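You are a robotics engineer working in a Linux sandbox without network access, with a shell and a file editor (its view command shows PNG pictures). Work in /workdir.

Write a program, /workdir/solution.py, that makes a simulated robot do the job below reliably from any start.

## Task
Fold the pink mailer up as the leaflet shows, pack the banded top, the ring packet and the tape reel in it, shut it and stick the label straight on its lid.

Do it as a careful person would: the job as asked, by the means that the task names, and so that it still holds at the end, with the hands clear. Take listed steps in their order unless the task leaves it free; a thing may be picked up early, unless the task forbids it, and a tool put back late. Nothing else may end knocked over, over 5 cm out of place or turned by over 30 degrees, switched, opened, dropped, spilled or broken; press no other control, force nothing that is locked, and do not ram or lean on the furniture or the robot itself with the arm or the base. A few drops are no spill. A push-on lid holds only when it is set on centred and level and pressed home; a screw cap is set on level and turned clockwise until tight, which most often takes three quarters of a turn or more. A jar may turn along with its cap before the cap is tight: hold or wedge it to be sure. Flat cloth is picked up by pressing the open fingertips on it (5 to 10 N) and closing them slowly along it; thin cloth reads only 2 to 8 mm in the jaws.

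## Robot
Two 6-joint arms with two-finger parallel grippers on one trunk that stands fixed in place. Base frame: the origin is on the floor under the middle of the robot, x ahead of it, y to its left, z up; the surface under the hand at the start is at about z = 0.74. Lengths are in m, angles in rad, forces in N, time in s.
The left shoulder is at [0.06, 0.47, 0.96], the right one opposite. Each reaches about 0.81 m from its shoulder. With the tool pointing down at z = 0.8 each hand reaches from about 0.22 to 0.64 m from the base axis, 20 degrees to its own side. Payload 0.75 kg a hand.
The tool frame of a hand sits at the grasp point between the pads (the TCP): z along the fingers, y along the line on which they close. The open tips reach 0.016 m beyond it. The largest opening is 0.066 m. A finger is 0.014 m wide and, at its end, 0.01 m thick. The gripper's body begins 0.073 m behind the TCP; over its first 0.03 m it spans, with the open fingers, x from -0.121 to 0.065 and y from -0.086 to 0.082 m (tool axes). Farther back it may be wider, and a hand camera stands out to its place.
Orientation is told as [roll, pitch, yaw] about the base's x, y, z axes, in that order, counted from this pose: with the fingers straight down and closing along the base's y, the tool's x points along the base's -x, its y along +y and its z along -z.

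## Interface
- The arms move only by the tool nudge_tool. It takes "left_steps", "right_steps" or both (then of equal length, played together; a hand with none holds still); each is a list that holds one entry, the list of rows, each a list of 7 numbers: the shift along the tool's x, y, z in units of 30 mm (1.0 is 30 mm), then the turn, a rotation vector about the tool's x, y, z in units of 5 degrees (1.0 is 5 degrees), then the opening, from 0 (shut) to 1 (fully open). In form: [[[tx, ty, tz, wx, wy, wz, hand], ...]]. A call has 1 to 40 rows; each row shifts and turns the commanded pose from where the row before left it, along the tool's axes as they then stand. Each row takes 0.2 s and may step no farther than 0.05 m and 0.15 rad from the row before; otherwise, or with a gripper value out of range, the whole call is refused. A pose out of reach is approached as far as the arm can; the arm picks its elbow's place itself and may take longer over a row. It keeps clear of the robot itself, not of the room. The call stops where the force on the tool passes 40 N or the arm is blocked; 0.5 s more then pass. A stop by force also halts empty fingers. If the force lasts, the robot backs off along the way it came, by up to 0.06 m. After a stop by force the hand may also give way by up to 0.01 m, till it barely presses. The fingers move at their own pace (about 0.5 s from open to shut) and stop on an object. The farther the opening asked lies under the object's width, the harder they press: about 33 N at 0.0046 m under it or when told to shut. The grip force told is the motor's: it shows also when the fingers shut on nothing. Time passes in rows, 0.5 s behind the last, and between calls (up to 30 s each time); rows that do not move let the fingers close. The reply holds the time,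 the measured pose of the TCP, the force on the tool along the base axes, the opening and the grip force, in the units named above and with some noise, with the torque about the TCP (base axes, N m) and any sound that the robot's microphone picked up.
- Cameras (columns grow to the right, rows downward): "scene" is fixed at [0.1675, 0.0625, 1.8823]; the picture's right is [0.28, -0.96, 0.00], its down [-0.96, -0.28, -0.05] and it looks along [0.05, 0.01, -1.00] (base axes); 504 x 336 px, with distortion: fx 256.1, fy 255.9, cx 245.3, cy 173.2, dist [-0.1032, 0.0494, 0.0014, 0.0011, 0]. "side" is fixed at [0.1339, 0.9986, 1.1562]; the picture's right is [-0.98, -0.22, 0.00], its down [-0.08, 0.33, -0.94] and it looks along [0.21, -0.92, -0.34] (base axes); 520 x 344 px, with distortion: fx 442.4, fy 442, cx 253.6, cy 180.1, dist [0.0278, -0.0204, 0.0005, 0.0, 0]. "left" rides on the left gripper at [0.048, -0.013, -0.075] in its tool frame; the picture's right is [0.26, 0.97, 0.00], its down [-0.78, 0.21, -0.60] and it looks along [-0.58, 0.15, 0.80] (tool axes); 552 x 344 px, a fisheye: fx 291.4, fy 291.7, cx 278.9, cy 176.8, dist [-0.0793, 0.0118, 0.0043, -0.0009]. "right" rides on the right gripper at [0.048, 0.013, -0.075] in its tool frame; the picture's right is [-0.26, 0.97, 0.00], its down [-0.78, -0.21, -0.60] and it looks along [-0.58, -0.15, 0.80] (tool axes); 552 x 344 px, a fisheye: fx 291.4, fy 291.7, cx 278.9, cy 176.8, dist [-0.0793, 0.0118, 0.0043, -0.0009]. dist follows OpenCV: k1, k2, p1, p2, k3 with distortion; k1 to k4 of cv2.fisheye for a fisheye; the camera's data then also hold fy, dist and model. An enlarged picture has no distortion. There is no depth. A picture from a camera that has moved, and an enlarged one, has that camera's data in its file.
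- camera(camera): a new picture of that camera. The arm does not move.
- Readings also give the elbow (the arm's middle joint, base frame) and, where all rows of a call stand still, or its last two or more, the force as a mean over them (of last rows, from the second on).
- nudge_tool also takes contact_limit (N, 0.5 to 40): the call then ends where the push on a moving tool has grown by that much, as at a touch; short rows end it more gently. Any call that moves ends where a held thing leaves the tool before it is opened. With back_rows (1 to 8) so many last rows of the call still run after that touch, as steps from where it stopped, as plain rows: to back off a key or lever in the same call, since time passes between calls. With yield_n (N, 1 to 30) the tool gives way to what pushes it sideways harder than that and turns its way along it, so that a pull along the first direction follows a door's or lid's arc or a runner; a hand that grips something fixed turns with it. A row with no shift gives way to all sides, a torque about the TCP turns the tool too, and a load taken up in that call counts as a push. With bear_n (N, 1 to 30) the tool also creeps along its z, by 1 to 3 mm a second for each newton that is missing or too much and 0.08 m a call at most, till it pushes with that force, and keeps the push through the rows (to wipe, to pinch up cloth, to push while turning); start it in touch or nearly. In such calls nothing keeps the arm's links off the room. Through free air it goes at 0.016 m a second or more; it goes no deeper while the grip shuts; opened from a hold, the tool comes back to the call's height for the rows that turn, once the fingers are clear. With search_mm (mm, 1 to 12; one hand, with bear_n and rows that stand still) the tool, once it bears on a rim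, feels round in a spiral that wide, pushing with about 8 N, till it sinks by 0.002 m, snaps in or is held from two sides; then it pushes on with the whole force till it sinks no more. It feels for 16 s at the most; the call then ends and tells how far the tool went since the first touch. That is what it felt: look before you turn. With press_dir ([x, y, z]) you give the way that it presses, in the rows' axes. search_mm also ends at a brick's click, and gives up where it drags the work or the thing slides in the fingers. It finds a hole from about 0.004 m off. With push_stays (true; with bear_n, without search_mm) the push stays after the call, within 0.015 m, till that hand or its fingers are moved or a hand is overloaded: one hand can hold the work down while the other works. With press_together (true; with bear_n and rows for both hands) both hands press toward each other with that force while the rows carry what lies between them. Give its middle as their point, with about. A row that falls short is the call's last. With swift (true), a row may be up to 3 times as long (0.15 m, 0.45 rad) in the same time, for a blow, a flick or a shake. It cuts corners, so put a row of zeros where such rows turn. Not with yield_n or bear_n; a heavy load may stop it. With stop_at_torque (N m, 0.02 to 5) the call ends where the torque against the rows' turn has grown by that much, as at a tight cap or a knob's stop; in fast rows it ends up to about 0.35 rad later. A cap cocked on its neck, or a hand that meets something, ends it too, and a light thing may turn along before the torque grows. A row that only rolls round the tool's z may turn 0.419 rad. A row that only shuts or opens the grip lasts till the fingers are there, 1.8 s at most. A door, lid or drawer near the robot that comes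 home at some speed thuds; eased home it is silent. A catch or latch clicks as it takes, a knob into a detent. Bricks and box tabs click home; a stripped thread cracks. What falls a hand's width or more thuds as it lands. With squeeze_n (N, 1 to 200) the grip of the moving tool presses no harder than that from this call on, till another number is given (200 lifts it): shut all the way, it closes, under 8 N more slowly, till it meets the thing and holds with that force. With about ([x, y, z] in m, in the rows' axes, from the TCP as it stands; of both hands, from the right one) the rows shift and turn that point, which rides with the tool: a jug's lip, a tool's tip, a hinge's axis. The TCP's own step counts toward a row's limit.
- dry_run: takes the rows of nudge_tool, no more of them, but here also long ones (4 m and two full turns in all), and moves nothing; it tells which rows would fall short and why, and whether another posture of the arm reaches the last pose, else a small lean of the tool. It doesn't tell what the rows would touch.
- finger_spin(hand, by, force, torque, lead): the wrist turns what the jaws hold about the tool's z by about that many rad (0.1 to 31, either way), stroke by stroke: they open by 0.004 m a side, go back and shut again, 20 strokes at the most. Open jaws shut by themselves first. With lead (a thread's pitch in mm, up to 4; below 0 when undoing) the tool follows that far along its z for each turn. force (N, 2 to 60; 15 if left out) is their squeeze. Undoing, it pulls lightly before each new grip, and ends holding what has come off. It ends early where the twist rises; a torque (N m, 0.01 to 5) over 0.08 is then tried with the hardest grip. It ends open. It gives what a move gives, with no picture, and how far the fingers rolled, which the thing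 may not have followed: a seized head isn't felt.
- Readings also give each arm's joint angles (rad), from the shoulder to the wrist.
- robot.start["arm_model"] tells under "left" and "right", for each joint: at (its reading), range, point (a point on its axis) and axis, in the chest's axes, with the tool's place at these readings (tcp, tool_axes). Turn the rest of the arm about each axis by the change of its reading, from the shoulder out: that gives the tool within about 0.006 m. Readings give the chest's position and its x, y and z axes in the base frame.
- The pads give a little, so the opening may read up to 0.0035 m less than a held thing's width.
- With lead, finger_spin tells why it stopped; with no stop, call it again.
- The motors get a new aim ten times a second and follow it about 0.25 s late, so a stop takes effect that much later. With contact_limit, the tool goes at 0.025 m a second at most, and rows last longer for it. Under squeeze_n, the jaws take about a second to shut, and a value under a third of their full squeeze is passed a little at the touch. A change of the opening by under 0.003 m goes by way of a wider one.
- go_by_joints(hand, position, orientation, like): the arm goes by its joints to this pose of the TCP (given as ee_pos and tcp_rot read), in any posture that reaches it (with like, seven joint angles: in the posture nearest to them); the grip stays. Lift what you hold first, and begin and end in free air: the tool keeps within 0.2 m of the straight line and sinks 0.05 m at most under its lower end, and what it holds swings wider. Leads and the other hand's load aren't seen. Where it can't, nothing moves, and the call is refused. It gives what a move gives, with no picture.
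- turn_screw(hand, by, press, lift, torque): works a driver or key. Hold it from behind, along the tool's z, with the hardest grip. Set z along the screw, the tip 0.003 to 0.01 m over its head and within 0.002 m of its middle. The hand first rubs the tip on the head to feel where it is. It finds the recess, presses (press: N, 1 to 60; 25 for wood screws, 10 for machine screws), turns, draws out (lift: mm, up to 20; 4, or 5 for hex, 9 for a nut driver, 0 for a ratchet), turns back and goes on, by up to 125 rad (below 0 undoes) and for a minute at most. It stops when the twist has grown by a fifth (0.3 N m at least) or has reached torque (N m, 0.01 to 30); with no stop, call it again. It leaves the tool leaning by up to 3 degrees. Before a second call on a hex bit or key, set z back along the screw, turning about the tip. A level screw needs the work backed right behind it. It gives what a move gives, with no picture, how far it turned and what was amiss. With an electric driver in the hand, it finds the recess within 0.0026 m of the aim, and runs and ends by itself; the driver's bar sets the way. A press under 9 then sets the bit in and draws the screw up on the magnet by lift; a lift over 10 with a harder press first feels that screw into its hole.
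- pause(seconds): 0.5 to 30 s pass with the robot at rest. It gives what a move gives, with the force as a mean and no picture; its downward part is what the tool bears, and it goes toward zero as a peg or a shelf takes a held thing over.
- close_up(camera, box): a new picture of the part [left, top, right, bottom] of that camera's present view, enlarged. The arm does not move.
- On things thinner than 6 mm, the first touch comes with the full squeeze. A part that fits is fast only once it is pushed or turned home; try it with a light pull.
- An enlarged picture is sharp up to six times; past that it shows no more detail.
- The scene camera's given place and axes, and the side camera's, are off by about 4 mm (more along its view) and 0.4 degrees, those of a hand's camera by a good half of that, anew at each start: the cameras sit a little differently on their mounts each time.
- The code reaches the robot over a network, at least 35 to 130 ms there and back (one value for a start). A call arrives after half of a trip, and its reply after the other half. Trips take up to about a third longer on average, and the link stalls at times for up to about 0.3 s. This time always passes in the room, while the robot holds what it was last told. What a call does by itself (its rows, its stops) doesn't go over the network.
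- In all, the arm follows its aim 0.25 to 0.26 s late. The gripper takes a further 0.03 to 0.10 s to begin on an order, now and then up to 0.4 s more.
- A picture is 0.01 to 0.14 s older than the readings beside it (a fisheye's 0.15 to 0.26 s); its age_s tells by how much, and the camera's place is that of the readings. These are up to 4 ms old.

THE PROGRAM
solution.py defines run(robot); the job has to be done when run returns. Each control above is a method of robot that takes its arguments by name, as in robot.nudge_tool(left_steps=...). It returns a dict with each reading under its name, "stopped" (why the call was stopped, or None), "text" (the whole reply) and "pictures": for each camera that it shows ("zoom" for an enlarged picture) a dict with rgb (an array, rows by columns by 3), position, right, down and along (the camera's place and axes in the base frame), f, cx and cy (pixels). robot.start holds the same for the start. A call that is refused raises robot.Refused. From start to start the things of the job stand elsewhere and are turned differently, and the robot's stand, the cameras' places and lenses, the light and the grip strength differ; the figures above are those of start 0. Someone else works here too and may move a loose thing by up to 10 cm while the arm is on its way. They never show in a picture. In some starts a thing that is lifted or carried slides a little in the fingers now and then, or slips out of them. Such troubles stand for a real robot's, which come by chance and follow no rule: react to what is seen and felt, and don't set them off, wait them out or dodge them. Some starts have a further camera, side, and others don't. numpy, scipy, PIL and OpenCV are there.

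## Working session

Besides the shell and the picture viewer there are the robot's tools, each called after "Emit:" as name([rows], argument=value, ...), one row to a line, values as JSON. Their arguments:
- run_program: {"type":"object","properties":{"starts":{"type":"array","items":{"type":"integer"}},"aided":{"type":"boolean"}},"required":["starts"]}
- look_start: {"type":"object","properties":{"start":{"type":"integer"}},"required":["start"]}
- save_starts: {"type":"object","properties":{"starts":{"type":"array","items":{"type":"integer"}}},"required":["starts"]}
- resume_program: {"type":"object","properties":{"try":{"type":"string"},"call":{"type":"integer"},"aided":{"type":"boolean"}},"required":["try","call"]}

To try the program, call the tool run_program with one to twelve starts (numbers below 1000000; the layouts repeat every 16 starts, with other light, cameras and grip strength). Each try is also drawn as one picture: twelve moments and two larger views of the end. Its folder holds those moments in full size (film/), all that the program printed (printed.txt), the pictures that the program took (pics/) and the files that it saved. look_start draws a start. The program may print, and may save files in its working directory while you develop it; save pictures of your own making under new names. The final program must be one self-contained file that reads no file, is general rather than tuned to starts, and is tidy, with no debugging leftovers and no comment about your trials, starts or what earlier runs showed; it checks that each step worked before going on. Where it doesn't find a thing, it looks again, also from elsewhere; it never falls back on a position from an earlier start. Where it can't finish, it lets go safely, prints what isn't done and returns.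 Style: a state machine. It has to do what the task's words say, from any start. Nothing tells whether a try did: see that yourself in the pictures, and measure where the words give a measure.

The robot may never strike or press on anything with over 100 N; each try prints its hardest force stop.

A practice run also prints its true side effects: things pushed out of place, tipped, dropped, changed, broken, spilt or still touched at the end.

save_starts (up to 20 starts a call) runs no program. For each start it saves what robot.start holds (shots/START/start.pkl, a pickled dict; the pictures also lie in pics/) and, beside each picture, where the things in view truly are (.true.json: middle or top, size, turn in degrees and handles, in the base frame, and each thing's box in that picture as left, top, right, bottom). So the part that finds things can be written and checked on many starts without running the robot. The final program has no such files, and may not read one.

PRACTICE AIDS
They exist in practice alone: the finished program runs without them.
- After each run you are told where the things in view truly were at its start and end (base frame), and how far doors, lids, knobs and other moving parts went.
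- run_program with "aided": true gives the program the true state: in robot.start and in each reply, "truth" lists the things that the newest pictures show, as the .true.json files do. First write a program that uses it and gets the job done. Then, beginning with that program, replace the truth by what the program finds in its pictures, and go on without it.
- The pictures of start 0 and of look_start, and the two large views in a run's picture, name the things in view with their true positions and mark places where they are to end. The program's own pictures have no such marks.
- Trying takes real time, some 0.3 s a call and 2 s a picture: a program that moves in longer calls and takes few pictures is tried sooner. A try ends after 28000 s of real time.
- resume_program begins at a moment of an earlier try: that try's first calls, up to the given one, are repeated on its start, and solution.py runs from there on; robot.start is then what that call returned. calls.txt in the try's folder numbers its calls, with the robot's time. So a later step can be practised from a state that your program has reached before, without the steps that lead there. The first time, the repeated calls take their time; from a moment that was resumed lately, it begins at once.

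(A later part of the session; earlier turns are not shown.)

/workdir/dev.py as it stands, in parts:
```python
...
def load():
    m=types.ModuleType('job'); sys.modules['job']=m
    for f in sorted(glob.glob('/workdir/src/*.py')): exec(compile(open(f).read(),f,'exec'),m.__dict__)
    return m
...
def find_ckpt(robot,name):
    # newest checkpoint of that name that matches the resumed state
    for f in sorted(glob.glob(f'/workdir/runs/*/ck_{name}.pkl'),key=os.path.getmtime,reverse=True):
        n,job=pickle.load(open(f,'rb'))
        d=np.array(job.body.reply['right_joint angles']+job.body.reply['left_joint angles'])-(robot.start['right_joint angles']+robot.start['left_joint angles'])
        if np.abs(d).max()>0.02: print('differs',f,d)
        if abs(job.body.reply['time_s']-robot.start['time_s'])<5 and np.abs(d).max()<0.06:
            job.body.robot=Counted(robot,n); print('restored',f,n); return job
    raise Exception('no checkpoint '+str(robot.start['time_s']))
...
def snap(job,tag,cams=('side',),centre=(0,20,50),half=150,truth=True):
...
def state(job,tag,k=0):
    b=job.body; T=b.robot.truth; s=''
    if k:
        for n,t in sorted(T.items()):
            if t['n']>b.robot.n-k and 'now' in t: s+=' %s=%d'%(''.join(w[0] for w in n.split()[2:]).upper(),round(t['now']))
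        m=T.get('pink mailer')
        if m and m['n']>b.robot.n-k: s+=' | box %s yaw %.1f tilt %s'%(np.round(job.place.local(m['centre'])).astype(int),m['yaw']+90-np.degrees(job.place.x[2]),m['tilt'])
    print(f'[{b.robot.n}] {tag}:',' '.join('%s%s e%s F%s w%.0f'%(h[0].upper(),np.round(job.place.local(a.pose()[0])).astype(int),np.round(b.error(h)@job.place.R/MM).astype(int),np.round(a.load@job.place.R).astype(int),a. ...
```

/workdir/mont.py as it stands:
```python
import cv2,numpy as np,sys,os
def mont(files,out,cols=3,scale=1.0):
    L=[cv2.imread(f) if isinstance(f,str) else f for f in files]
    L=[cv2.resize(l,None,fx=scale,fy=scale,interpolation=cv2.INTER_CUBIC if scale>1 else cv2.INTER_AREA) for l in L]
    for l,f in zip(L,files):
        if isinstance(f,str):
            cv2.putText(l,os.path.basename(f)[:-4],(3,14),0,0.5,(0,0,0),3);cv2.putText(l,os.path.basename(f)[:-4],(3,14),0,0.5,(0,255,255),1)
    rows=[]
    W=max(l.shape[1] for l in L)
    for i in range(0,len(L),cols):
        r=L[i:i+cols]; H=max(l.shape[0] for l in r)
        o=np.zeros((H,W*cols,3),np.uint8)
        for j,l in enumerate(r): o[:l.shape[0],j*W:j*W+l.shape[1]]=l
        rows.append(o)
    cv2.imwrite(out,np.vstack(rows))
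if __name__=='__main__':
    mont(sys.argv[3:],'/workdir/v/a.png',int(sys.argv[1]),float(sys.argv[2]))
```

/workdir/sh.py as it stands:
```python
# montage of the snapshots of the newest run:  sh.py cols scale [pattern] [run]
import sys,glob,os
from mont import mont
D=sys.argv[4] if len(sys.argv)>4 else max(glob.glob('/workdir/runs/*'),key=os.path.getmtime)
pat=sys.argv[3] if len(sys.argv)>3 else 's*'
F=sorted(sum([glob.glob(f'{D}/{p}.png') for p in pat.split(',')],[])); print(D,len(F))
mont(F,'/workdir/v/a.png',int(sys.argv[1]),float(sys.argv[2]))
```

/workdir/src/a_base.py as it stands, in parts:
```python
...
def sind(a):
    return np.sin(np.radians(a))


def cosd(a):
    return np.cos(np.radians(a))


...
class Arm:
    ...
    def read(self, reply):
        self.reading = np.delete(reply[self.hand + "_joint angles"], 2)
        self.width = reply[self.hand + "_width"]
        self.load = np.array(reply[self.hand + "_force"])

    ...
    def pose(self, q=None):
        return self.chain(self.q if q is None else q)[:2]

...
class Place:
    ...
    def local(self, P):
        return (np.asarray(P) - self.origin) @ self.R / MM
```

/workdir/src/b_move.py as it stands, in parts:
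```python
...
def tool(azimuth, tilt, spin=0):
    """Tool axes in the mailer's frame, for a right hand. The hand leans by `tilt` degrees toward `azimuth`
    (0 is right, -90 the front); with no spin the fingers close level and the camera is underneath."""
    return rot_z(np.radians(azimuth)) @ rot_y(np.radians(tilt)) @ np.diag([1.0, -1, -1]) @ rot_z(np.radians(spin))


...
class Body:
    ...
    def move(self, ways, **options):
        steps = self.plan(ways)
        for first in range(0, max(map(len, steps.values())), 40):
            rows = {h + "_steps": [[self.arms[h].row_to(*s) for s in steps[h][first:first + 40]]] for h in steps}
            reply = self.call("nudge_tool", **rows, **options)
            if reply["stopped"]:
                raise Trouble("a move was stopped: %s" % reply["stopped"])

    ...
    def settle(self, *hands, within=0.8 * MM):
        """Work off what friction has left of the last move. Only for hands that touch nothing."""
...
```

Emit:
resume_program(try="010_start5", call=41, aided=true)

```text
start 5: the program ran to its end; ended at 115 s after 32 calls; force stops 0; side effects: order box is still touched; picture: runs/014_start5/film.png
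truly, at the start (base frame, m): pink mailer middle [0.334, 0.048, 0.741], turned -101.0 degrees; banded top middle [0.447, 0.372, 0.757], turned -83.0 degrees; pink mailer inside top [0.338, 0.047, 0.743], turned -101.0 degrees; ring packet middle [0.372, 0.389, 0.757], turned -95.0 degrees; tape reel middle [0.304, 0.341, 0.757], turned -87.0 degrees; label middle [0.325, -0.325, 0.815], turned -90.0 degrees; small green board middle [0.378, 0.369, 0.744], turned -87.0 degrees; pink mailer left inner wall middle [0.373, 0.243, 0.741], turned to 0.0 degrees (shut 90.0, open 0.0); pink mailer left wall top middle [0.365, 0.205, 0.741], turned to 0.0 degrees (shut 90.0, open 0.0); pink mailer right outer wall middle [0.31, -0.07, 0.741], turned to -0.0 degrees (shut 90.0, open 0.0); pink mailer right front ear middle [0.232, -0.035, 0.741], turned to -0.0 degrees (shut 90.0, open 0.0); pink mailer right wall top middle [0.302, -0.109, 0.741], turned to 0.0 degrees (shut 90.0, open 0.0); pink mailer front wall middle [0.25, 0.065, 0.741], turned to -0.0 degrees (shut 90.0, open 0.0); pink mailer left outer wall middle [0.357, 0.166, 0.741], turned to -0.0 degrees (shut 90.0, open 0.0); pink mailer right back ear middle [0.396, -0.068, 0.741], turned to 0.0 degrees (shut 90.0, open 0.0); pink mailer right inner wall middle [0.295, -0.147, 0.741], turned to 0.0 degrees (shut 90.0, open 0.0)
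truly, at the end (base frame, m): pink mailer middle [0.335, 0.046, 0.741], turned -101.0 degrees; banded top middle [0.447, 0.372, 0.757], turned -83.0 degrees; pink mailer inside top [0.339, 0.045, 0.743], turned -101.0 degrees; ring packet middle [0.372, 0.389, 0.757], turned -95.0 degrees; tape reel middle [0.304, 0.341, 0.757], turned -87.0 degrees; label middle [0.325, -0.325, 0.815], turned -90.0 degrees; pink mailer right back ear middle [0.397, -0.07, 0.742], turned to 0.0 degrees (shut 90.0, open 0.0); pink mailer left outer wall middle [0.359, 0.164, 0.742], turned to 0.0 degrees (shut 90.0, open 0.0); pink mailer right outer wall middle [0.311, -0.072, 0.741], turned to -0.0 degrees (shut 90.0, open 0.0); pink mailer right wall top middle [0.303, -0.111, 0.742], turned to -0.0 degrees (shut 90.0, open 0.0); pink mailer left front ear middle [0.273, 0.162, 0.742], turned to 0.0 degrees (shut 90.0, open 0.0); pink mailer left back ear middle [0.437, 0.129, 0.742], turned to 0.0 degrees (shut 90.0, open 0.0); pink mailer right lid wing middle [0.48, -0.084, 0.742], turned to -0.0 degrees (shut 90.0, open 0.0); pink mailer front wall middle [0.251, 0.063, 0.742], turned to 0.0 degrees (shut 90.0, open 0.0); pink mailer right inner wall middle [0.296, -0.149, 0.742], turned to -0.0 degrees (shut 90.0, open 0.0); pink mailer back wall middle [0.419, 0.029, 0.741], turned to 0.0 degrees (shut 90.0, open 0.0)
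truly, parts that move: pink mailer left inner wall turns from 90 (shut) to 0 (open) degrees: 0 at the start, 0 to 0 on the way, 0 at the end; pink mailer left wall top turns from 90 (shut) to 0 (open) degrees: 0 at the start, 0 to 0 on the way, -0 at the end; pink mailer right outer wall turns from 90 (shut) to 0 (open) degrees: -0 at the start, -0 to -0 on the way, -0 at the end; pink mailer right front ear turns from 90 (shut) to 0 (open) degrees: -0 at the start, -0 to -0 on the way, -0 at the end; pink mailer right wall top turns from 90 (shut) to 0 (open) degrees: 0 at the start, 0 to 0 on the way, -0 at the end; pink mailer front wall turns from 90 (shut) to 0 (open) degrees: -0 at the start, -0 to -0 on the way, 0 at the end; pink mailer left outer wall turns from 90 (shut) to 0 (open) degrees: -0 at the start, -0 to -0 on the way, 0 at the end; pink mailer right back ear turns from 90 (shut) to 0 (open) degrees: 0 at the start, 0 to 0 on the way, 0 at the end
differs /workdir/runs/010_start5/ck_e2.pkl [ 0.002  0.     0.     0.    -0.017 -0.002  0.02  -0.002  0.     0.     0.     0.003  0.002 -0.002]
restored /workdir/runs/010_start5/ck_e2.pkl 41
[51] 01 a40: L[-49 1 6] e[1 1 2] F[-4 -4 17] w0 R[117 77 27] e[-3 -1 0] F[-1 1 -5] w0  BW=0 FW=0 LBE=0 LFE=0 LOW=0 RBE=0 RIW=0 RLW=0 ROW=0 RWT=0 | box [-3 -7  1] yaw 0.9 tilt 0
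[53] 02 push0: L[-49 1 5] e[1 1 1] F[-3 -4 17] w0 R[97 80 30] e[-3 2 5] F[ 9 -5 2] w0  BW=0 FW=0 LBE=0 LFE=0 LOW=0 RBE=0 RIW=0 RLW=0 ROW=0 RWT=0 | box [-3 -7  1] yaw 0.9 tilt 0
[55] 03 free0: L[-49 1 5] e[1 1 1] F[-4 -4 16] w0 R[133 78 10] e[-2 0 0] F[-10 6 -4] w0  BW=0 FW=0 LBE=0 LFE=0 LOW=0 RBE=0 RIW=0 RLW=0 ROW=0 RWT=0 | box [-3 -6  1] yaw 0.9 tilt 0
[57] 04 push1: L[-49 1 5] e[1 1 1] F[-4 -4 16] w0 R[88 80 29] e[-2 2 4] F[ 9 -5 1] w0  BW=0 FW=0 LBE=0 LFE=0 LOW=0 L=0 RBE=0 RLW=0 ROW=0 RWT=0 | box [-3 -6  1] yaw 0.9 tilt 0
[59] 05 free1: L[-49 1 5] e[1 1 1] F[-3 -4 16] w0 R[134 77 10] e[-1 -1 0] F[-10 5 -4] w0  BW=0 FW=0 LBE=0 LFE=0 LOW=0 RBE=0 RIW=0 RLW=0 ROW=0 RWT=0 | box [-3 -6  1] yaw 0.9 tilt 0
[61] 06 push2: L[-49 1 5] e[1 1 1] F[-3 -3 16] w0 R[74 80 29] e[-1 2 4] F[10 -5 1] w0  BW=0 FW=0 LBE=0 LFE=0 LOW=0 L=0 RBE=0 RLW=0 ROW=0 RWT=0 | box [-3 -6  1] yaw 0.9 tilt 0
[63] 07 free2: L[-49 1 5] e[1 1 1] F[-3 -3 16] w0 R[135 80 9] e[ 0 2 -1] F[-9 5 -4] w0  BW=0 FW=0 LBE=0 LFE=0 LOW=0 RBE=0 RIW=0 RLW=0 ROW=0 RWT=0 | box [-3 -6  1] yaw 0.9 tilt 0
[65] 08 push3: L[-49 1 5] e[1 1 1] F[-3 -4 16] w0 R[59 79 24] e[-1 1 4] F[12 -6 2] w0  BW=0 FW=0 LBE=0 LFE=0 LOW=0 L=0 RBE=0 RLW=0 ROW=0 RWT=0 | box [-2 -6  1] yaw 0.9 tilt 0
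[67] 09 free3: L[-49 2 6] e[1 2 1] F[-3 -3 17] w0 R[135 78 9] e[ 0 0 -1] F[-10 4 -4] w0  BW=0 FW=0 LBE=0 LFE=0 LOW=0 RBE=0 RIW=0 RLW=0 ROW=0 RWT=0 | box [-2 -6  1] yaw 0.9 tilt 0
[69] 10 push4: L[-49 2 6] e[1 2 1] F[-2 -3 15] w0 R[48 79 13] e[-2 1 4] F[11 -5 2] w0  BW=0 FW=0 LBE=0 LFE=0 LOW=0 L=0 RBE=0 RLW=0 ROW=0 RWT=0 | box [-2 -6  1] yaw 0.9 tilt 0
[71] 11 free4: L[-49 2 6] e[1 2 1] F[-3 -3 16] w0 R[133 76 10] e[-2 -2 0] F[-10 5 -5] w0  BW=0 FW=0 LBE=0 LFE=0 LOW=0 RBE=0 RIW=0 RLW=0 ROW=0 RWT=0 | box [-2 -6  1] yaw 0.9 tilt 0
[73] 12 wait: L[-49 2 6] e[1 2 1] F[-2 -2 15] w0 R[134 77 12] e[-1 -1 2] F[-4 2 -2] w0  BW=0 FW=0 LBE=0 LFE=0 LOW=0 RBE=0 RIW=0 RLW=0 ROW=0 RWT=0 | box [-2 -6  1] yaw 0.9 tilt 0
```

```bash
cd /workdir && python sh.py 4 0.65
```

```text
/workdir/runs/014_start5 12
```

View /workdir/v/a.png

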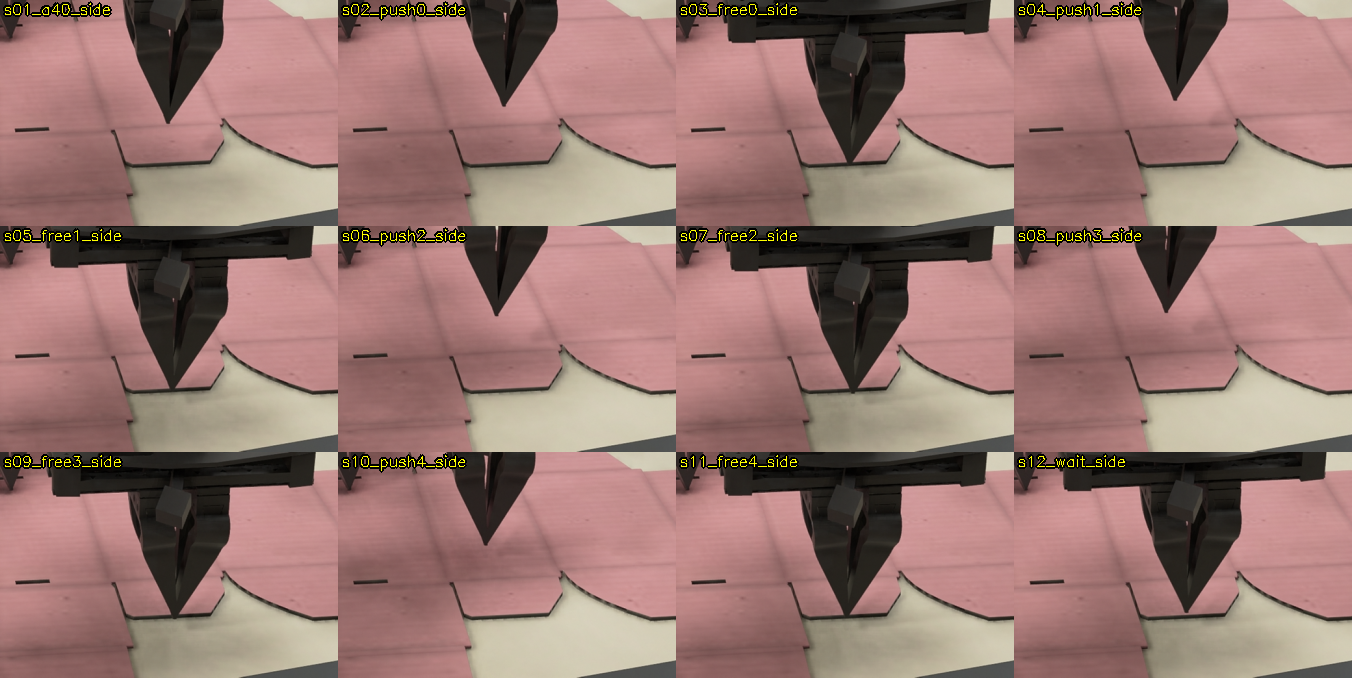

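```bash
cd /workdir && sed -i "s/        if np.abs(d).max()>0.02: print('differs',f,d)\n//" dev.py && python - <<'E'
s=open('/workdir/dev.py').read()
s=s.replace("        if np.abs(d).max()>0.02: print('differs',f,d)\n","")
s=s.replace("""            if t['n']>b.robot.n-k and 'now' in t: s+=""","""            if t['n']>b.robot.n-k and 'now' in t and abs(t['now'])>0.5: s+=""")
s+='''
def tip(job,h,tag=''):
    a=job.arms[h]; print('   ',tag,h[0].upper(),np.round(job.place.local(a.pose()[0]),1),'dq',np.round((a.q-a.aim)*1000).astype(int),'F',np.round(a.load@job.place.R).astype(int))
'''
open('/workdir/dev.py','w').write(s)
E
cat > solution.py <<'E'
import sys; sys.path.insert(0,'/workdir')
from dev import *
def run(robot):
    job=find_ckpt(robot,'e2')
    b=job.body; h='right'; a=job.arms[h]; W=job.way
    R=tool(0,0,0); off=vec(7,0,0); v=78
    b.move({h:[W(h,vec(240,25,30),grip=0),W(h,vec(130,v,30)+off,R),W(h,vec(129,v,8)+off)]}); b.settle(h)
    b.move({h:[W(h,vec(129,v,-0.5)+off,speed=0.02),W(h,force=vec(0,0,-1))]}); tip(job,h,'down')
    for f in (0,2,4,6,8,10):
        b.move({h:[W(h,vec(123,v,-0.5)+off,speed=0.02,force=vec(-f,0,-1))]}); tip(job,h,f)
    arc=lambda d,r=43:vec(80+r*cosd(d),v,-0.5+r*sind(d))+off
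    F=lambda d,f=2:vec(-f*cosd(d),0,-f*sind(d))
    C=(90,v,20)
    b.move({h:[W(h,force=vec(-6,0,0))]}); tip(job,h,f)
    b.move({h:[W(h,arc(d),force=F(d,5),speed=0.02) for d in (5,10)]}); tip(job,h,f)
    snap(job,'a10',('side',),C,70)
    b.move({h:[W(h,arc(d),force=F(d,3),speed=0.02) for d in (20,30,40)]})
    snap(job,'a40',('side',),C,70)
    for k,(u,w) in enumerate(((100,22),(90,22),(75,22),(60,18),(50,7))):
        b.move({h:[W(h,vec(u,v,w),force=F(0,0),speed=0.03)]})
        snap(job,'push%d'%k,('side',),C,70)
        b.move({h:[W(h,vec(100,v,22),speed=0.03),W(h,vec(135,v,6),speed=0.03)]})
        snap(job,'free%d'%k,('side',),C,70)
E
```

```text
(no output)
```

Emit:
resume_program(try="010_start5", call=41, aided=true)

```text
start 5: the program ran to its end; ended at 100 s after 38 calls; force stops 0; side effects: order box is still touched; picture: runs/015_start5/film.png
truly, at the start (base frame, m): pink mailer middle [0.334, 0.048, 0.741], turned -101.0 degrees; banded top middle [0.447, 0.372, 0.757], turned -83.0 degrees; pink mailer inside top [0.338, 0.047, 0.743], turned -101.0 degrees; ring packet middle [0.372, 0.389, 0.757], turned -95.0 degrees; tape reel middle [0.304, 0.341, 0.757], turned -87.0 degrees; label middle [0.325, -0.325, 0.815], turned -90.0 degrees; small green board middle [0.378, 0.369, 0.744], turned -87.0 degrees; pink mailer left inner wall middle [0.373, 0.243, 0.741], turned to 0.0 degrees (shut 90.0, open 0.0); pink mailer left wall top middle [0.365, 0.205, 0.741], turned to 0.0 degrees (shut 90.0, open 0.0); pink mailer right outer wall middle [0.31, -0.07, 0.741], turned to -0.0 degrees (shut 90.0, open 0.0); pink mailer right front ear middle [0.232, -0.035, 0.741], turned to -0.0 degrees (shut 90.0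, open 0.0); pink mailer right wall top middle [0.302, -0.109, 0.741], turned to 0.0 degrees (shut 90.0, open 0.0); pink mailer front wall middle [0.25, 0.065, 0.741], turned to -0.0 degrees (shut 90.0, open 0.0); pink mailer left outer wall middle [0.357, 0.166, 0.741], turned to -0.0 degrees (shut 90.0, open 0.0); pink mailer right back ear middle [0.396, -0.068, 0.741], turned to 0.0 degrees (shut 90.0, open 0.0); pink mailer right inner wall middle [0.295, -0.147, 0.741], turned to 0.0 degrees (shut 90.0, open 0.0)
truly, at the end (base frame, m): pink mailer middle [0.335, 0.046, 0.741], turned -101.0 degrees; banded top middle [0.447, 0.372, 0.757], turned -83.0 degrees; pink mailer inside top [0.339, 0.045, 0.743], turned -101.0 degrees; ring packet middle [0.372, 0.389, 0.757], turned -95.0 degrees; tape reel middle [0.304, 0.341, 0.757], turned -87.0 degrees; label middle [0.325, -0.325, 0.815], turned -90.0 degrees; pink mailer right back ear middle [0.397, -0.07, 0.742], turned to 0.0 degrees (shut 90.0, open 0.0); pink mailer left outer wall middle [0.358, 0.164, 0.742], turned to 0.0 degrees (shut 90.0, open 0.0); pink mailer right outer wall middle [0.311, -0.071, 0.742], turned to 0.0 degrees (shut 90.0, open 0.0); pink mailer right wall top middle [0.303, -0.111, 0.742], turned to -0.0 degrees (shut 90.0, open 0.0); pink mailer left front ear middle [0.272, 0.162, 0.742], turned to 0.0 degrees (shut 90.0, open 0.0); pink mailer left back ear middle [0.437, 0.129, 0.742], turned to 0.0 degrees (shut 90.0, open 0.0); pink mailer right lid wing middle [0.48, -0.084, 0.742], turned to -0.0 degrees (shut 90.0, open 0.0); pink mailer right inner wall middle [0.296, -0.149, 0.742], turned to -0.0 degrees (shut 90.0, open 0.0); pink mailer left wall top middle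 [0.366, 0.203, 0.742], turned to -0.0 degrees (shut 90.0, open 0.0); pink mailer front wall middle [0.251, 0.063, 0.742], turned to 0.0 degrees (shut 90.0, open 0.0)
truly, parts that move: pink mailer left inner wall turns from 90 (shut) to 0 (open) degrees: 0 at the start, 0 to 0 on the way, 0 at the end; pink mailer left wall top turns from 90 (shut) to 0 (open) degrees: 0 at the start, 0 to 0 on the way, -0 at the end; pink mailer right outer wall turns from 90 (shut) to 0 (open) degrees: -0 at the start, -0 to -0 on the way, 0 at the end; pink mailer right front ear turns from 90 (shut) to 0 (open) degrees: -0 at the start, -0 to -0 on the way, -0 at the end; pink mailer right wall top turns from 90 (shut) to 0 (open) degrees: 0 at the start, 0 to 0 on the way, -0 at the end; pink mailer front wall turns from 90 (shut) to 0 (open) degrees: -0 at the start, -0 to -0 on the way, 0 at the end; pink mailer left outer wall turns from 90 (shut) to 0 (open) degrees: -0 at the start, -0 to -0 on the way, 0 at the end; pink mailer right back ear turns from 90 (shut) to 0 (open) degrees: 0 at the start, 0 to 0 on the way, 0 at the end
restored /workdir/runs/010_start5/ck_e2.pkl 41
    down R [135.2  78.9   1.9] dq [-2 -6  3  4 -4 -4] F [-1  0  3]
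    0 R [130.6  79.9   2.8] dq [ -5 -12  10   4  -9   1] F [ 8 -3  2]
    2 R [125.8  77.5   3.7] dq [ 4 -7 -4  4 -2  8] F [ 6 -3  2]
    4 R [121.   74.    5.2] dq [ 13  -7 -10   9  -3  11] F [ 7 -4  3]
    6 R [118.6  72.3   5.5] dq [ 16  -7 -11  16  -7  11] F [ 4 -2  3]
    8 R [115.6  68.1   4.5] dq [ 23  -5 -11  25 -12   9] F [1 0 1]
    10 R [111.6  64.9   5.6] dq [ 30  -5 -15  32 -14   8] F [ 5 -3  1]
    10 R [113.6  68.7   5.5] dq [ 25  -5 -15  22 -14  11] F [-3  2  1]
    10 R [115.6  70.4  12. ] dq [ 19  -4 -12  22 -14   1] F [-6  4 -4]
[57] 01 a10: L[-49 1 5] e[1 1 1] F[-4 -4 17] w0 R[116 70 12] e[-14 -8 5] F[-6 4 -4] w0  | box [-3 -6  1] yaw 0.9 tilt 0
[59] 02 a40: L[-49 1 5] e[1 1 1] F[-3 -5 18] w0 R[116 73 28] e[-4 -5 1] F[ 0 0 -5] w0  | box [-3 -6  1] yaw 0.9 tilt 0
[61] 03 push0: L[-49 1 5] e[1 1 1] F[-3 -5 16] w0 R[99 78 26] e[-1 0 4] F[ 9 -5 2] w0  | box [-3 -6  1] yaw 0.9 tilt 0
[63] 04 free0: L[-49 1 5] e[1 1 1] F[-3 -4 16] w0 R[134 77 5] e[-1 -1 -1] F[-10 5 -5] w0  | box [-3 -6  1] yaw 0.9 tilt 0
[65] 05 push1: L[-49 1 5] e[1 1 1] F[-3 -4 16] w0 R[89 79 26] e[-1 1 4] F[ 9 -4 1] w0  | box [-3 -6  1] yaw 0.9 tilt 0
[67] 06 free1: L[-49 1 5] e[1 1 1] F[-3 -4 17] w0 R[135 79 6] e[0 1 0] F[-10 6 -4] w0  | box [-3 -6  1] yaw 0.9 tilt 0
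[69] 07 push2: L[-49 1 5] e[1 1 1] F[-4 -4 16] w0 R[73 79 27] e[-2 1 5] F[11 -5 2] w0  | box [-2 -6  1] yaw 0.9 tilt 0
[71] 08 free2: L[-49 2 6] e[1 2 1] F[-3 -2 17] w0 R[134 78 6] e[-1 0 0] F[-10 5 -5] w0  | box [-2 -6  1] yaw 0.9 tilt 0
[73] 09 push3: L[-49 2 6] e[1 2 1] F[-2 -3 17] w0 R[57 79 24] e[-3 1 6] F[12 -4 3] w0  | box [-2 -6  1] yaw 0.9 tilt 0
[75] 10 free3: L[-49 2 6] e[1 2 1] F[-4 -3 16] w0 R[136 78 9] e[1 0 3] F[-9 5 -4] w0  | box [-2 -6  1] yaw 0.9 tilt 0
[77] 11 push4: L[-49 2 6] e[1 2 1] F[-3 -2 17] w0 R[48 78 14] e[-2 0 7] F[12 -6 2] w0  | box [-2 -6  1] yaw 0.9 tilt 0
[79] 12 free4: L[-49 2 6] e[1 2 1] F[-3 -3 16] w0 R[134 77 7] e[-1 -1 1] F[-9 5 -4] w0  | box [-2 -6  1] yaw 0.9 tilt 0
```

```bash
cd /workdir && python sh.py 4 0.6
```

```text
/workdir/runs/015_start5 12
```

View /workdir/v/a.png

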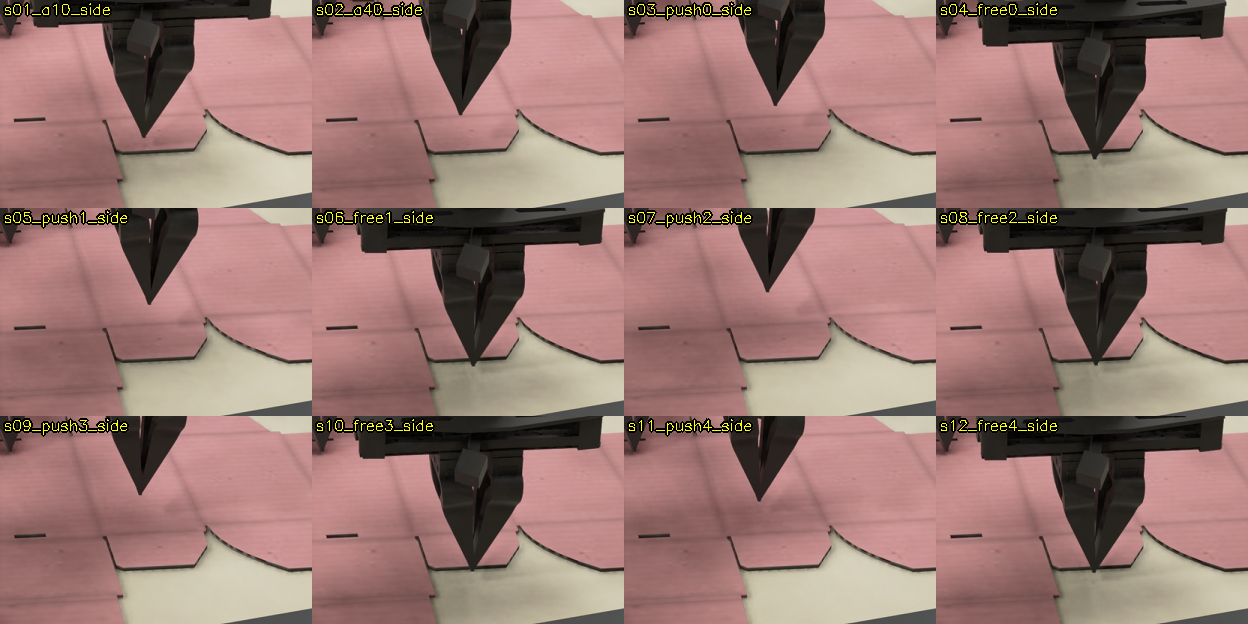

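```bash
cd /workdir && cat > solution.py <<'E'
import sys; sys.path.insert(0,'/workdir')
from dev import *
def run(robot):
    job=find_ckpt(robot,'e2')
    b=job.body; h='right'; l='left'; a=job.arms[h]; W=job.way
    R=tool(0,0,0); off=vec(7,0,0); v=78
    b.move({h:[W(h,vec(240,25,30),grip=0),W(h,vec(130,v,30)+off,R),W(h,vec(129,v,8)+off)]}); b.settle(h)
    b.move({h:[W(h,vec(129,v,-1)+off,speed=0.02),W(h,force=vec(0,0,-5))]}); tip(job,h,'down'); tip(job,l)
    for u in (45,42):
        b.move({l:[W(l,vec(u,0,4.5),speed=0.02,force=vec(-3,0,-10))]}); tip(job,l,u); tip(job,h)
    u0=job.place.local(a.pose()[0])[0]-7
    arc=lambda d,r=43:vec(u0-44+r*cosd(d),v,-0.5+r*sind(d))+off
    F=lambda d,f=2:vec(-f*cosd(d),0,-f*sind(d))
    C=(90,v,20)
    b.move({h:[W(h,arc(0),force=vec(-4,0,-3))]}); tip(job,h)
    b.move({h:[W(h,arc(d),force=F(d,4),speed=0.02) for d in (5,10)]}); tip(job,h)
    snap(job,'a10',('side',),C,70)
    b.move({h:[W(h,arc(d),force=F(d,2),speed=0.02) for d in (20,30,40)]})
    snap(job,'a40',('side',),C,70)
    for k,(u,w) in enumerate(((105,20),(92,20),(78,20),(62,16),(55,5))):
        b.move({h:[W(h,vec(u,v,w),force=F(0,0),speed=0.03)]})
        snap(job,'push%d'%k,('side',),C,70)
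        b.move({h:[W(h,vec(100,v,22),speed=0.03),W(h,vec(140,v,6),speed=0.03)]})
        snap(job,'free%d'%k,('side',),C,70)
E
```

```text
(no output)
```

Emit:
resume_program(try="010_start5", call=41, aided=true)

```text
start 5: the program ran to its end; ended at 98 s after 34 calls; force stops 0; side effects: order box is still touched; picture: runs/016_start5/film.png
truly, at the start (base frame, m): pink mailer middle [0.334, 0.048, 0.741], turned -101.0 degrees; banded top middle [0.447, 0.372, 0.757], turned -83.0 degrees; pink mailer inside top [0.338, 0.047, 0.743], turned -101.0 degrees; ring packet middle [0.372, 0.389, 0.757], turned -95.0 degrees; tape reel middle [0.304, 0.341, 0.757], turned -87.0 degrees; label middle [0.325, -0.325, 0.815], turned -90.0 degrees; small green board middle [0.378, 0.369, 0.744], turned -87.0 degrees; pink mailer left inner wall middle [0.373, 0.243, 0.741], turned to 0.0 degrees (shut 90.0, open 0.0); pink mailer left wall top middle [0.365, 0.205, 0.741], turned to 0.0 degrees (shut 90.0, open 0.0); pink mailer right outer wall middle [0.31, -0.07, 0.741], turned to -0.0 degrees (shut 90.0, open 0.0); pink mailer right front ear middle [0.232, -0.035, 0.741], turned to -0.0 degrees (shut 90.0, open 0.0); pink mailer right wall top middle [0.302, -0.109, 0.741], turned to 0.0 degrees (shut 90.0, open 0.0); pink mailer front wall middle [0.25, 0.065, 0.741], turned to -0.0 degrees (shut 90.0, open 0.0); pink mailer left outer wall middle [0.357, 0.166, 0.741], turned to -0.0 degrees (shut 90.0, open 0.0); pink mailer right back ear middle [0.396, -0.068, 0.741], turned to 0.0 degrees (shut 90.0, open 0.0); pink mailer right inner wall middle [0.295, -0.147, 0.741], turned to 0.0 degrees (shut 90.0, open 0.0)
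truly, at the end (base frame, m): pink mailer middle [0.337, 0.039, 0.741], turned -101.0 degrees; banded top middle [0.447, 0.372, 0.757], turned -83.0 degrees; pink mailer inside top [0.34, 0.038, 0.743], turned -101.0 degrees; ring packet middle [0.372, 0.389, 0.757], turned -95.0 degrees; tape reel middle [0.304, 0.341, 0.757], turned -87.0 degrees; label middle [0.325, -0.325, 0.815], turned -90.0 degrees; pink mailer right back ear middle [0.4, -0.077, 0.742], turned to 0.9 degrees (shut 90.0, open 0.0); pink mailer left outer wall middle [0.359, 0.157, 0.742], turned to 0.1 degrees (shut 90.0, open 0.0); pink mailer right outer wall middle [0.314, -0.079, 0.742], turned to 0.1 degrees (shut 90.0, open 0.0); pink mailer right wall top middle [0.306, -0.118, 0.742], turned to -0.1 degrees (shut 90.0, open 0.0); pink mailer left front ear middle [0.273, 0.154, 0.742], turned to 0.0 degrees (shut 90.0, open 0.0); pink mailer left back ear middle [0.438, 0.123, 0.742], turned to 0.0 degrees (shut 90.0, open 0.0); pink mailer right inner wall middle [0.299, -0.156, 0.742], turned to -0.0 degrees (shut 90.0, open 0.0); pink mailer left wall top middle [0.367, 0.196, 0.742], turned to -0.0 degrees (shut 90.0, open 0.0); pink mailer front wall middle [0.253, 0.055, 0.742], turned to 0.1 degrees (shut 90.0, open 0.0); pink mailer right lid wing middle [0.483, -0.09, 0.742], turned to 0.1 degrees (shut 90.0, open 0.0)
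truly, parts that move: pink mailer left inner wall turns from 90 (shut) to 0 (open) degrees: 0 at the start, 0 to 0 on the way, 0 at the end; pink mailer left wall top turns from 90 (shut) to 0 (open) degrees: 0 at the start, 0 to 0 on the way, -0 at the end; pink mailer right outer wall turns from 90 (shut) to 0 (open) degrees: -0 at the start, -0 to 0.2 on the way, 0.1 at the end; pink mailer right front ear turns from 90 (shut) to 0 (open) degrees: -0 at the start, -0 to -0 on the way, -0 at the end; pink mailer right wall top turns from 90 (shut) to 0 (open) degrees: 0 at the start, -0.1 to 0 on the way, -0.1 at the end; pink mailer front wall turns from 90 (shut) to 0 (open) degrees: -0 at the start, -0 to 0.1 on the way, 0.1 at the end; pink mailer left outer wall turns from 90 (shut) to 0 (open) degrees: -0 at the start, -0 to 0.1 on the way, 0.1 at the end; pink mailer right back ear turns from 90 (shut) to 0 (open) degrees: 0 at the start, 0 to 3.5 on the way, 0.9 at the end
restored /workdir/runs/010_start5/ck_e2.pkl 41
    down R [137.2  78.5  -1.1] dq [-4 -2  5  6 -3 -5] F [ 0  0 10]
     L [-49.3   0.8   5.8] dq [ 0 -2 -1  2 -1 -7] F [-2 -4 16]
    45 L [-46.6   2.2   5.2] dq [-5 -1 -1  0 -1  2] F [-8 -7 18]
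     R [137.2  78.5  -1.1] dq [-4 -2  5  6 -3 -5] F [-1  0  9]
    42 L [-44.6   3.2   5.4] dq [-8 -1 -1  1  0 -3] F [-9 -7 18]
     R [137.   78.2  -1. ] dq [-4 -2  5  8 -3 -5] F [ 0 -1 10]
     R [136.5  78.5  -0.3] dq [-4 -1  2  8 -1  0] F [12 -4  2]
     R [136.4  78.3   4.5] dq [-5  6 -1  9  0 -1] F [ 4  0 -6]
[53] 01 a10: L[-44 4 6] e[-2 4 1] F[-8 -6 18] w0 R[136 78 5] e[ 1 0 -2] F[ 4 0 -6] w0  RBE=4 | box [ 2 -4  1] yaw 0.9 tilt 0
[55] 02 a40: L[-44 4 6] e[-2 4 2] F[-8 -6 17] w0 R[123 76 27] e[-3 -2 0] F[-1 1 -6] w0  RBE=1 | box [ 2 -4  1] yaw 0.9 tilt 0
[57] 03 push0: L[-44 3 5] e[-2 3 1] F[-7 -5 17] w0 R[103 80 25] e[-2 2 5] F[ 9 -5 2] w0  RBE=1 | box [ 2 -4  1] yaw 0.9 tilt 0
[59] 04 free0: L[-43 4 6] e[-1 4 1] F[-8 -4 17] w0 R[142 79 6] e[2 1 0] F[-10 5 -6] w0  RBE=1 | box [ 3 -4  1] yaw 0.9 tilt 0
[61] 05 push1: L[-43 4 5] e[-1 4 1] F[-7 -4 16] w0 R[91 79 24] e[-1 1 4] F[10 -5 2] w0  RBE=1 | box [ 3 -4  1] yaw 0.9 tilt 0
[63] 06 free1: L[-43 4 5] e[-1 4 1] F[-6 -3 16] w0 R[140 77 7] e[ 0 -1 1] F[-9 5 -4] w0  RBE=1 | box [ 3 -4  1] yaw 0.9 tilt 0
[65] 07 push2: L[-43 5 6] e[-1 5 1] F[-7 -2 16] w0 R[77 80 26] e[-1 2 6] F[10 -5 1] w0  RBE=1 | box [ 3 -4  1] yaw 0.9 tilt 0
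[67] 08 free2: L[-42 4 6] e[0 4 1] F[-7 -4 17] w0 R[140 78 7] e[0 0 1] F[-10 5 -4] w0  RBE=1 | box [ 4 -4  1] yaw 0.9 tilt 0
[69] 09 push3: L[-43 4 5] e[-1 4 0] F[-6 -3 16] w0 R[59 78 22] e[-3 0 6] F[11 -4 1] w0  RBE=1 | box [ 4 -4  1] yaw 0.9 tilt 0
[71] 10 free3: L[-43 4 5] e[-1 4 0] F[-6 -3 16] w0 R[140 77 7] e[ 0 -1 1] F[-10 6 -4] w0  RBE=1 | box [ 4 -4  1] yaw 0.9 tilt 0
[73] 11 push4: L[-42 4 5] e[0 4 1] F[-6 -2 15] w0 R[53 78 12] e[-2 0 7] F[12 -4 2] w0  RBE=1 | box [ 4 -4  1] yaw 0.9 tilt 0
[75] 12 free4: L[-42 5 5] e[0 5 1] F[-5 -2 15] w0 R[139 76 8] e[-1 -2 2] F[-9 5 -4] w0  RBE=1 | box [ 4 -3  1] yaw 0.9 tilt 0
```

```bash
cd /workdir && python sh.py 4 0.6
```

```text
/workdir/runs/016_start5 12
```

View /workdir/v/a.png

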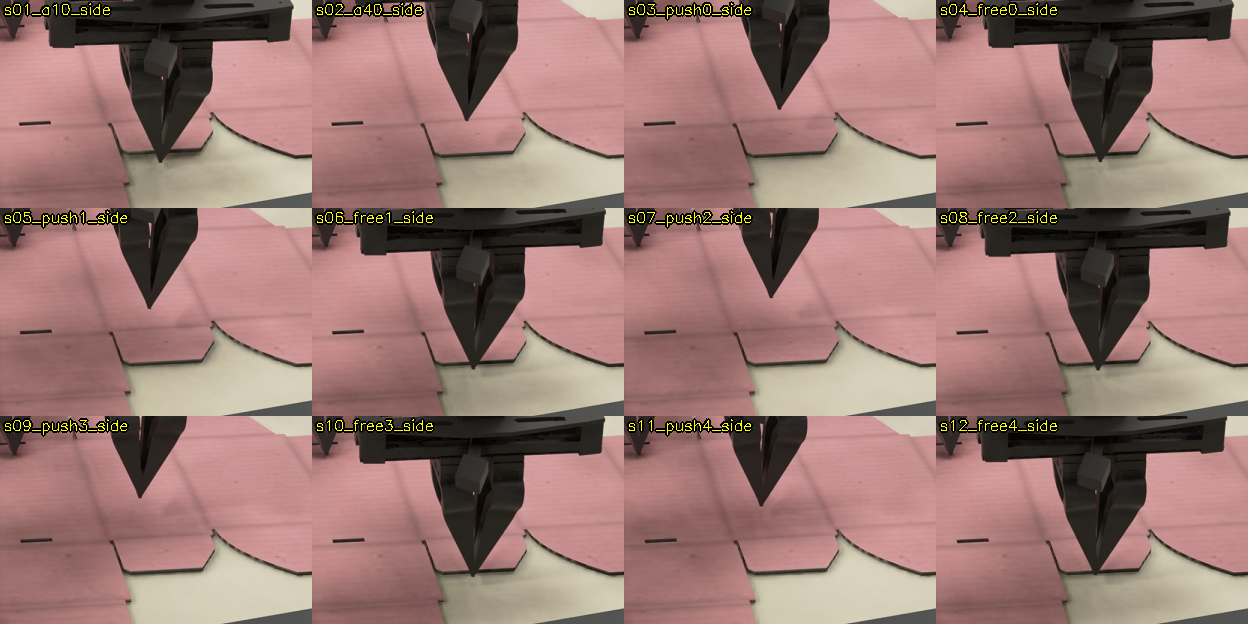

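```bash
cd /workdir && cat > solution.py <<'E'
import sys; sys.path.insert(0,'/workdir')
from dev import *
def run(robot):
    job=find_ckpt(robot,'e2')
    b=job.body; h='right'; l='left'; a=job.arms[h]; W=job.way
    R=tool(0,0,0); off=vec(7,0,0); v=22
    b.move({h:[W(h,vec(240,v,30),grip=0),W(h,vec(238,v,30)+off,R),W(h,vec(238,v,8)+off)]}); b.settle(h)
    b.move({h:[W(h,vec(238,v,-1)+off,speed=0.02),W(h,force=vec(0,0,-5))]}); tip(job,h,'down'); tip(job,l)
    b.move({l:[W(l,vec(42,0,4.5),speed=0.02,force=vec(-3,0,-10))]}); tip(job,l); tip(job,h)
    u0=job.place.local(a.pose()[0])[0]-7
    arc=lambda d,r=149:vec(u0-150+r*cosd(d),v,-0.5+r*sind(d))+off
    F=lambda d,f=2:vec(-f*cosd(d),0,-f*sind(d))
    C=(130,v,60)
    b.move({h:[W(h,arc(0),force=vec(-4,0,-3))]}); tip(job,h)
    b.move({h:[W(h,arc(d),force=F(d,4),speed=0.02) for d in (5,10)]}); tip(job,h)
    snap(job,'a10',('side',),C,120)
    b.move({h:[W(h,arc(20,143),force=F(20,0),speed=0.03),W(h,arc(30,125),tool(0,15,0),speed=0.03)]})
    snap(job,'a30',('side',),C,120)
    b.move({h:[W(h,arc(38,95),tool(0,35,0),speed=0.03)]})
    snap(job,'a38',('side',),C,120)
    for k,(u,w) in enumerate(((125,50),(92,55),(65,50),(45,35))):
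        b.move({h:[W(h,vec(u,v,w),tool(0,45,0),speed=0.03)]})
        snap(job,'push%d'%k,('side',),C,120)
        b.move({h:[W(h,vec(100,v,50),speed=0.03),W(h,vec(150,v,15),speed=0.03)]})
        snap(job,'free%d'%k,('side',),C,120)
E
```

```text
(no output)
```

Emit:
resume_program(try="010_start5", call=41, aided=true)

```text
start 5: the program ran to its end; ended at 99 s after 28 calls; force stops 0; side effects: order box is still touched; picture: runs/017_start5/film.png
truly, at the start (base frame, m): pink mailer middle [0.334, 0.048, 0.741], turned -101.0 degrees; banded top middle [0.447, 0.372, 0.757], turned -83.0 degrees; pink mailer inside top [0.338, 0.047, 0.743], turned -101.0 degrees; ring packet middle [0.372, 0.389, 0.757], turned -95.0 degrees; tape reel middle [0.304, 0.341, 0.757], turned -87.0 degrees; label middle [0.325, -0.325, 0.815], turned -90.0 degrees; small green board middle [0.378, 0.369, 0.744], turned -87.0 degrees; pink mailer left inner wall middle [0.373, 0.243, 0.741], turned to 0.0 degrees (shut 90.0, open 0.0); pink mailer left wall top middle [0.365, 0.205, 0.741], turned to 0.0 degrees (shut 90.0, open 0.0); pink mailer right outer wall middle [0.31, -0.07, 0.741], turned to -0.0 degrees (shut 90.0, open 0.0); pink mailer right front ear middle [0.232, -0.035, 0.741], turned to -0.0 degrees (shut 90.0, open 0.0); pink mailer right wall top middle [0.302, -0.109, 0.741], turned to 0.0 degrees (shut 90.0, open 0.0); pink mailer front wall middle [0.25, 0.065, 0.741], turned to -0.0 degrees (shut 90.0, open 0.0); pink mailer left outer wall middle [0.357, 0.166, 0.741], turned to -0.0 degrees (shut 90.0, open 0.0); pink mailer right back ear middle [0.396, -0.068, 0.741], turned to 0.0 degrees (shut 90.0, open 0.0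); pink mailer right inner wall middle [0.295, -0.147, 0.741], turned to 0.0 degrees (shut 90.0, open 0.0)
truly, at the end (base frame, m): pink mailer middle [0.34, 0.04, 0.741], turned -99.0 degrees; banded top middle [0.447, 0.372, 0.757], turned -83.0 degrees; pink mailer inside top [0.344, 0.039, 0.743], turned -99.0 degrees; ring packet middle [0.372, 0.389, 0.757], turned -95.0 degrees; tape reel middle [0.304, 0.341, 0.757], turned -87.0 degrees; label middle [0.325, -0.325, 0.815], turned -90.0 degrees; pink mailer right outer wall middle [0.325, -0.054, 0.776], turned to 71.6 degrees (shut 90.0, open 0.0); pink mailer left outer wall middle [0.359, 0.159, 0.741], turned to 0.0 degrees (shut 90.0, open 0.0); pink mailer right wall top middle [0.323, -0.064, 0.814], turned to 32.2 degrees (shut 90.0, open 0.0); pink mailer left front ear middle [0.273, 0.154, 0.742], turned to 0.0 degrees (shut 90.0, open 0.0); pink mailer right back ear middle [0.407, -0.073, 0.742], turned to 0.1 degrees (shut 90.0, open 0.0); pink mailer left back ear middle [0.439, 0.127, 0.742], turned to 0.0 degrees (shut 90.0, open 0.0); pink mailer left wall top middle [0.365, 0.198, 0.742], turned to -0.0 degrees (shut 90.0, open 0.0); pink mailer front wall middle [0.256, 0.053, 0.741], turned to 0.0 degrees (shut 90.0, open 0.0); pink mailer back wall middle [0.424, 0.027, 0.741], turned to 0.0 degrees (shut 90.0, open 0.0); pink mailer right inner wall middle [0.325, -0.052, 0.851], turned to 4.5 degrees (shut 90.0, open 0.0)
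truly, parts that move: pink mailer left inner wall turns from 90 (shut) to 0 (open) degrees: 0 at the start, 0 to 0 on the way, -0 at the end; pink mailer left wall top turns from 90 (shut) to 0 (open) degrees: 0 at the start, 0 to 0 on the way, -0 at the end; pink mailer right outer wall turns from 90 (shut) to 0 (open) degrees: -0 at the start, -0 to 140.9 on the way, 71.6 at the end; pink mailer right front ear turns from 90 (shut) to 0 (open) degrees: -0 at the start, -0 to -0 on the way, -0 at the end; pink mailer right wall top turns from 90 (shut) to 0 (open) degrees: 0 at the start, -0.1 to 69.9 on the way, 32.2 at the end; pink mailer front wall turns from 90 (shut) to 0 (open) degrees: -0 at the start, -0 to 0.1 on the way, 0 at the end; pink mailer left outer wall turns from 90 (shut) to 0 (open) degrees: -0 at the start, -0 to -0 on the way, 0 at the end; pink mailer right back ear turns from 90 (shut) to 0 (open) degrees: 0 at the start, 0 to 0.1 on the way, 0.1 at the end
restored /workdir/runs/010_start5/ck_e2.pkl 41
    down R [244.1  21.8  -0.6] dq [ 1 -1 -1  1 -1 -1] F [-2  2 14]
     L [-49.3   0.8   5.8] dq [ 0 -2 -1  2 -1 -7] F [-3 -5 16]
     L [-45.7   2.6   5.3] dq [-8 -3  1 -8  0  4] F [-11  -8  21]
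     R [243.7  22.1  -0.6] dq [ 1 -1 -1  1 -3 -1] F [-3  2 14]
     R [244.1  21.8  -0.5] dq [-2  0  0  1  5  3] F [14 -5  6]
     R [240.2  22.5  24.6] dq [-3  5 -6  6  5 -1] F [ 5  0 -5]
[49] 01 a10: L[-46 3 6] e[-4 3 1] F[-12 -8 21] w0 R[240 22 25] e[ 0 0 -1] F[ 5 0 -5] w0  RIW=10 ROW=1 RWT=10 | box [ 0 -4  1] yaw 0.9 tilt 0
[51] 02 a30: L[-45 4 6] e[-3 4 2] F[-10 -8 21] w0 R[202 22 62] e[0 0 0] F[-5 4 -2] w0  RIW=17 ROW=8 RWT=37 | box [ 1 -4  1] yaw 0.9 tilt 0
[53] 03 a38: L[-45 4 5] e[-3 4 1] F[-9 -7 21] w0 R[170 23 57] e[ 2 1 -1] F[1 1 2] w0  RIW=12 ROW=25 RWT=35 | box [ 1 -4  1] yaw 0.9 tilt 0
[55] 04 push0: L[-45 4 6] e[-3 4 1] F[-10 -6 20] w0 R[118 28 68] e[-7 6 18] F[13 -6 23] w0  RIW=5 ROW=66 RWT=70 | box [ 1 -3  1] yaw 1.9 tilt 0
[57] 05 free0: L[-44 3 6] e[-2 3 1] F[-8 -4 18] w0 R[150 22 15] e[0 0 0] F[-2 1 3] w0  RIW=4 ROW=40 RWT=35 | box [ 2 -3  1] yaw 1.9 tilt 0
[59] 06 push1: L[-44 5 6] e[-2 5 1] F[-8 -4 18] w0 R[93 24 54] e[ 1 2 -1] F[-1 1 -4] w0  RIW=4 ROW=91 RWT=35 | box [ 2 -3  1] yaw 1.9 tilt 0
[61] 07 free1: L[-44 4 5] e[-2 4 1] F[-8 -4 18] w0 R[149 21 14] e[-1 -1 -1] F[-2 1 3] w0  RIW=4 ROW=44 RWT=34 | box [ 3 -3  1] yaw 1.9 tilt 0
[63] 08 push2: L[-43 4 6] e[-1 4 1] F[-6 -4 18] w0 R[67 24 48] e[ 2 2 -2] F[ 8 -2 2] w0  RIW=4 ROW=118 RWT=34 | box [ 3 -3  1] yaw 1.9 tilt 0
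[65] 09 free2: L[-43 4 6] e[-1 4 1] F[-7 -2 18] w0 R[151 21 14] e[ 1 -1 -1] F[-1 1 3] w0  RIW=4 ROW=57 RWT=34 | box [ 3 -3  1] yaw 1.9 tilt 0
[67] 10 push3: L[-44 5 5] e[-2 5 1] F[-8 -3 19] w0 R[54 27 30] e[ 9 5 -5] F[18 -4 8] w0  RIW=4 ROW=141 RWT=32 | box [ 3 -1  1] yaw 2.9 tilt 0
[69] 11 free3: L[-43 6 6] e[-1 6 1] F[-7 -2 18] w0 R[150 21 13] e[ 0 -1 -2] F[-2 1 4] w0  RIW=4 ROW=72 RWT=32 | box [2 0 1] yaw 2.9 tilt 0
```

```bash
cd /workdir && python sh.py 4 0.65
```

```text
/workdir/runs/017_start5 11
```

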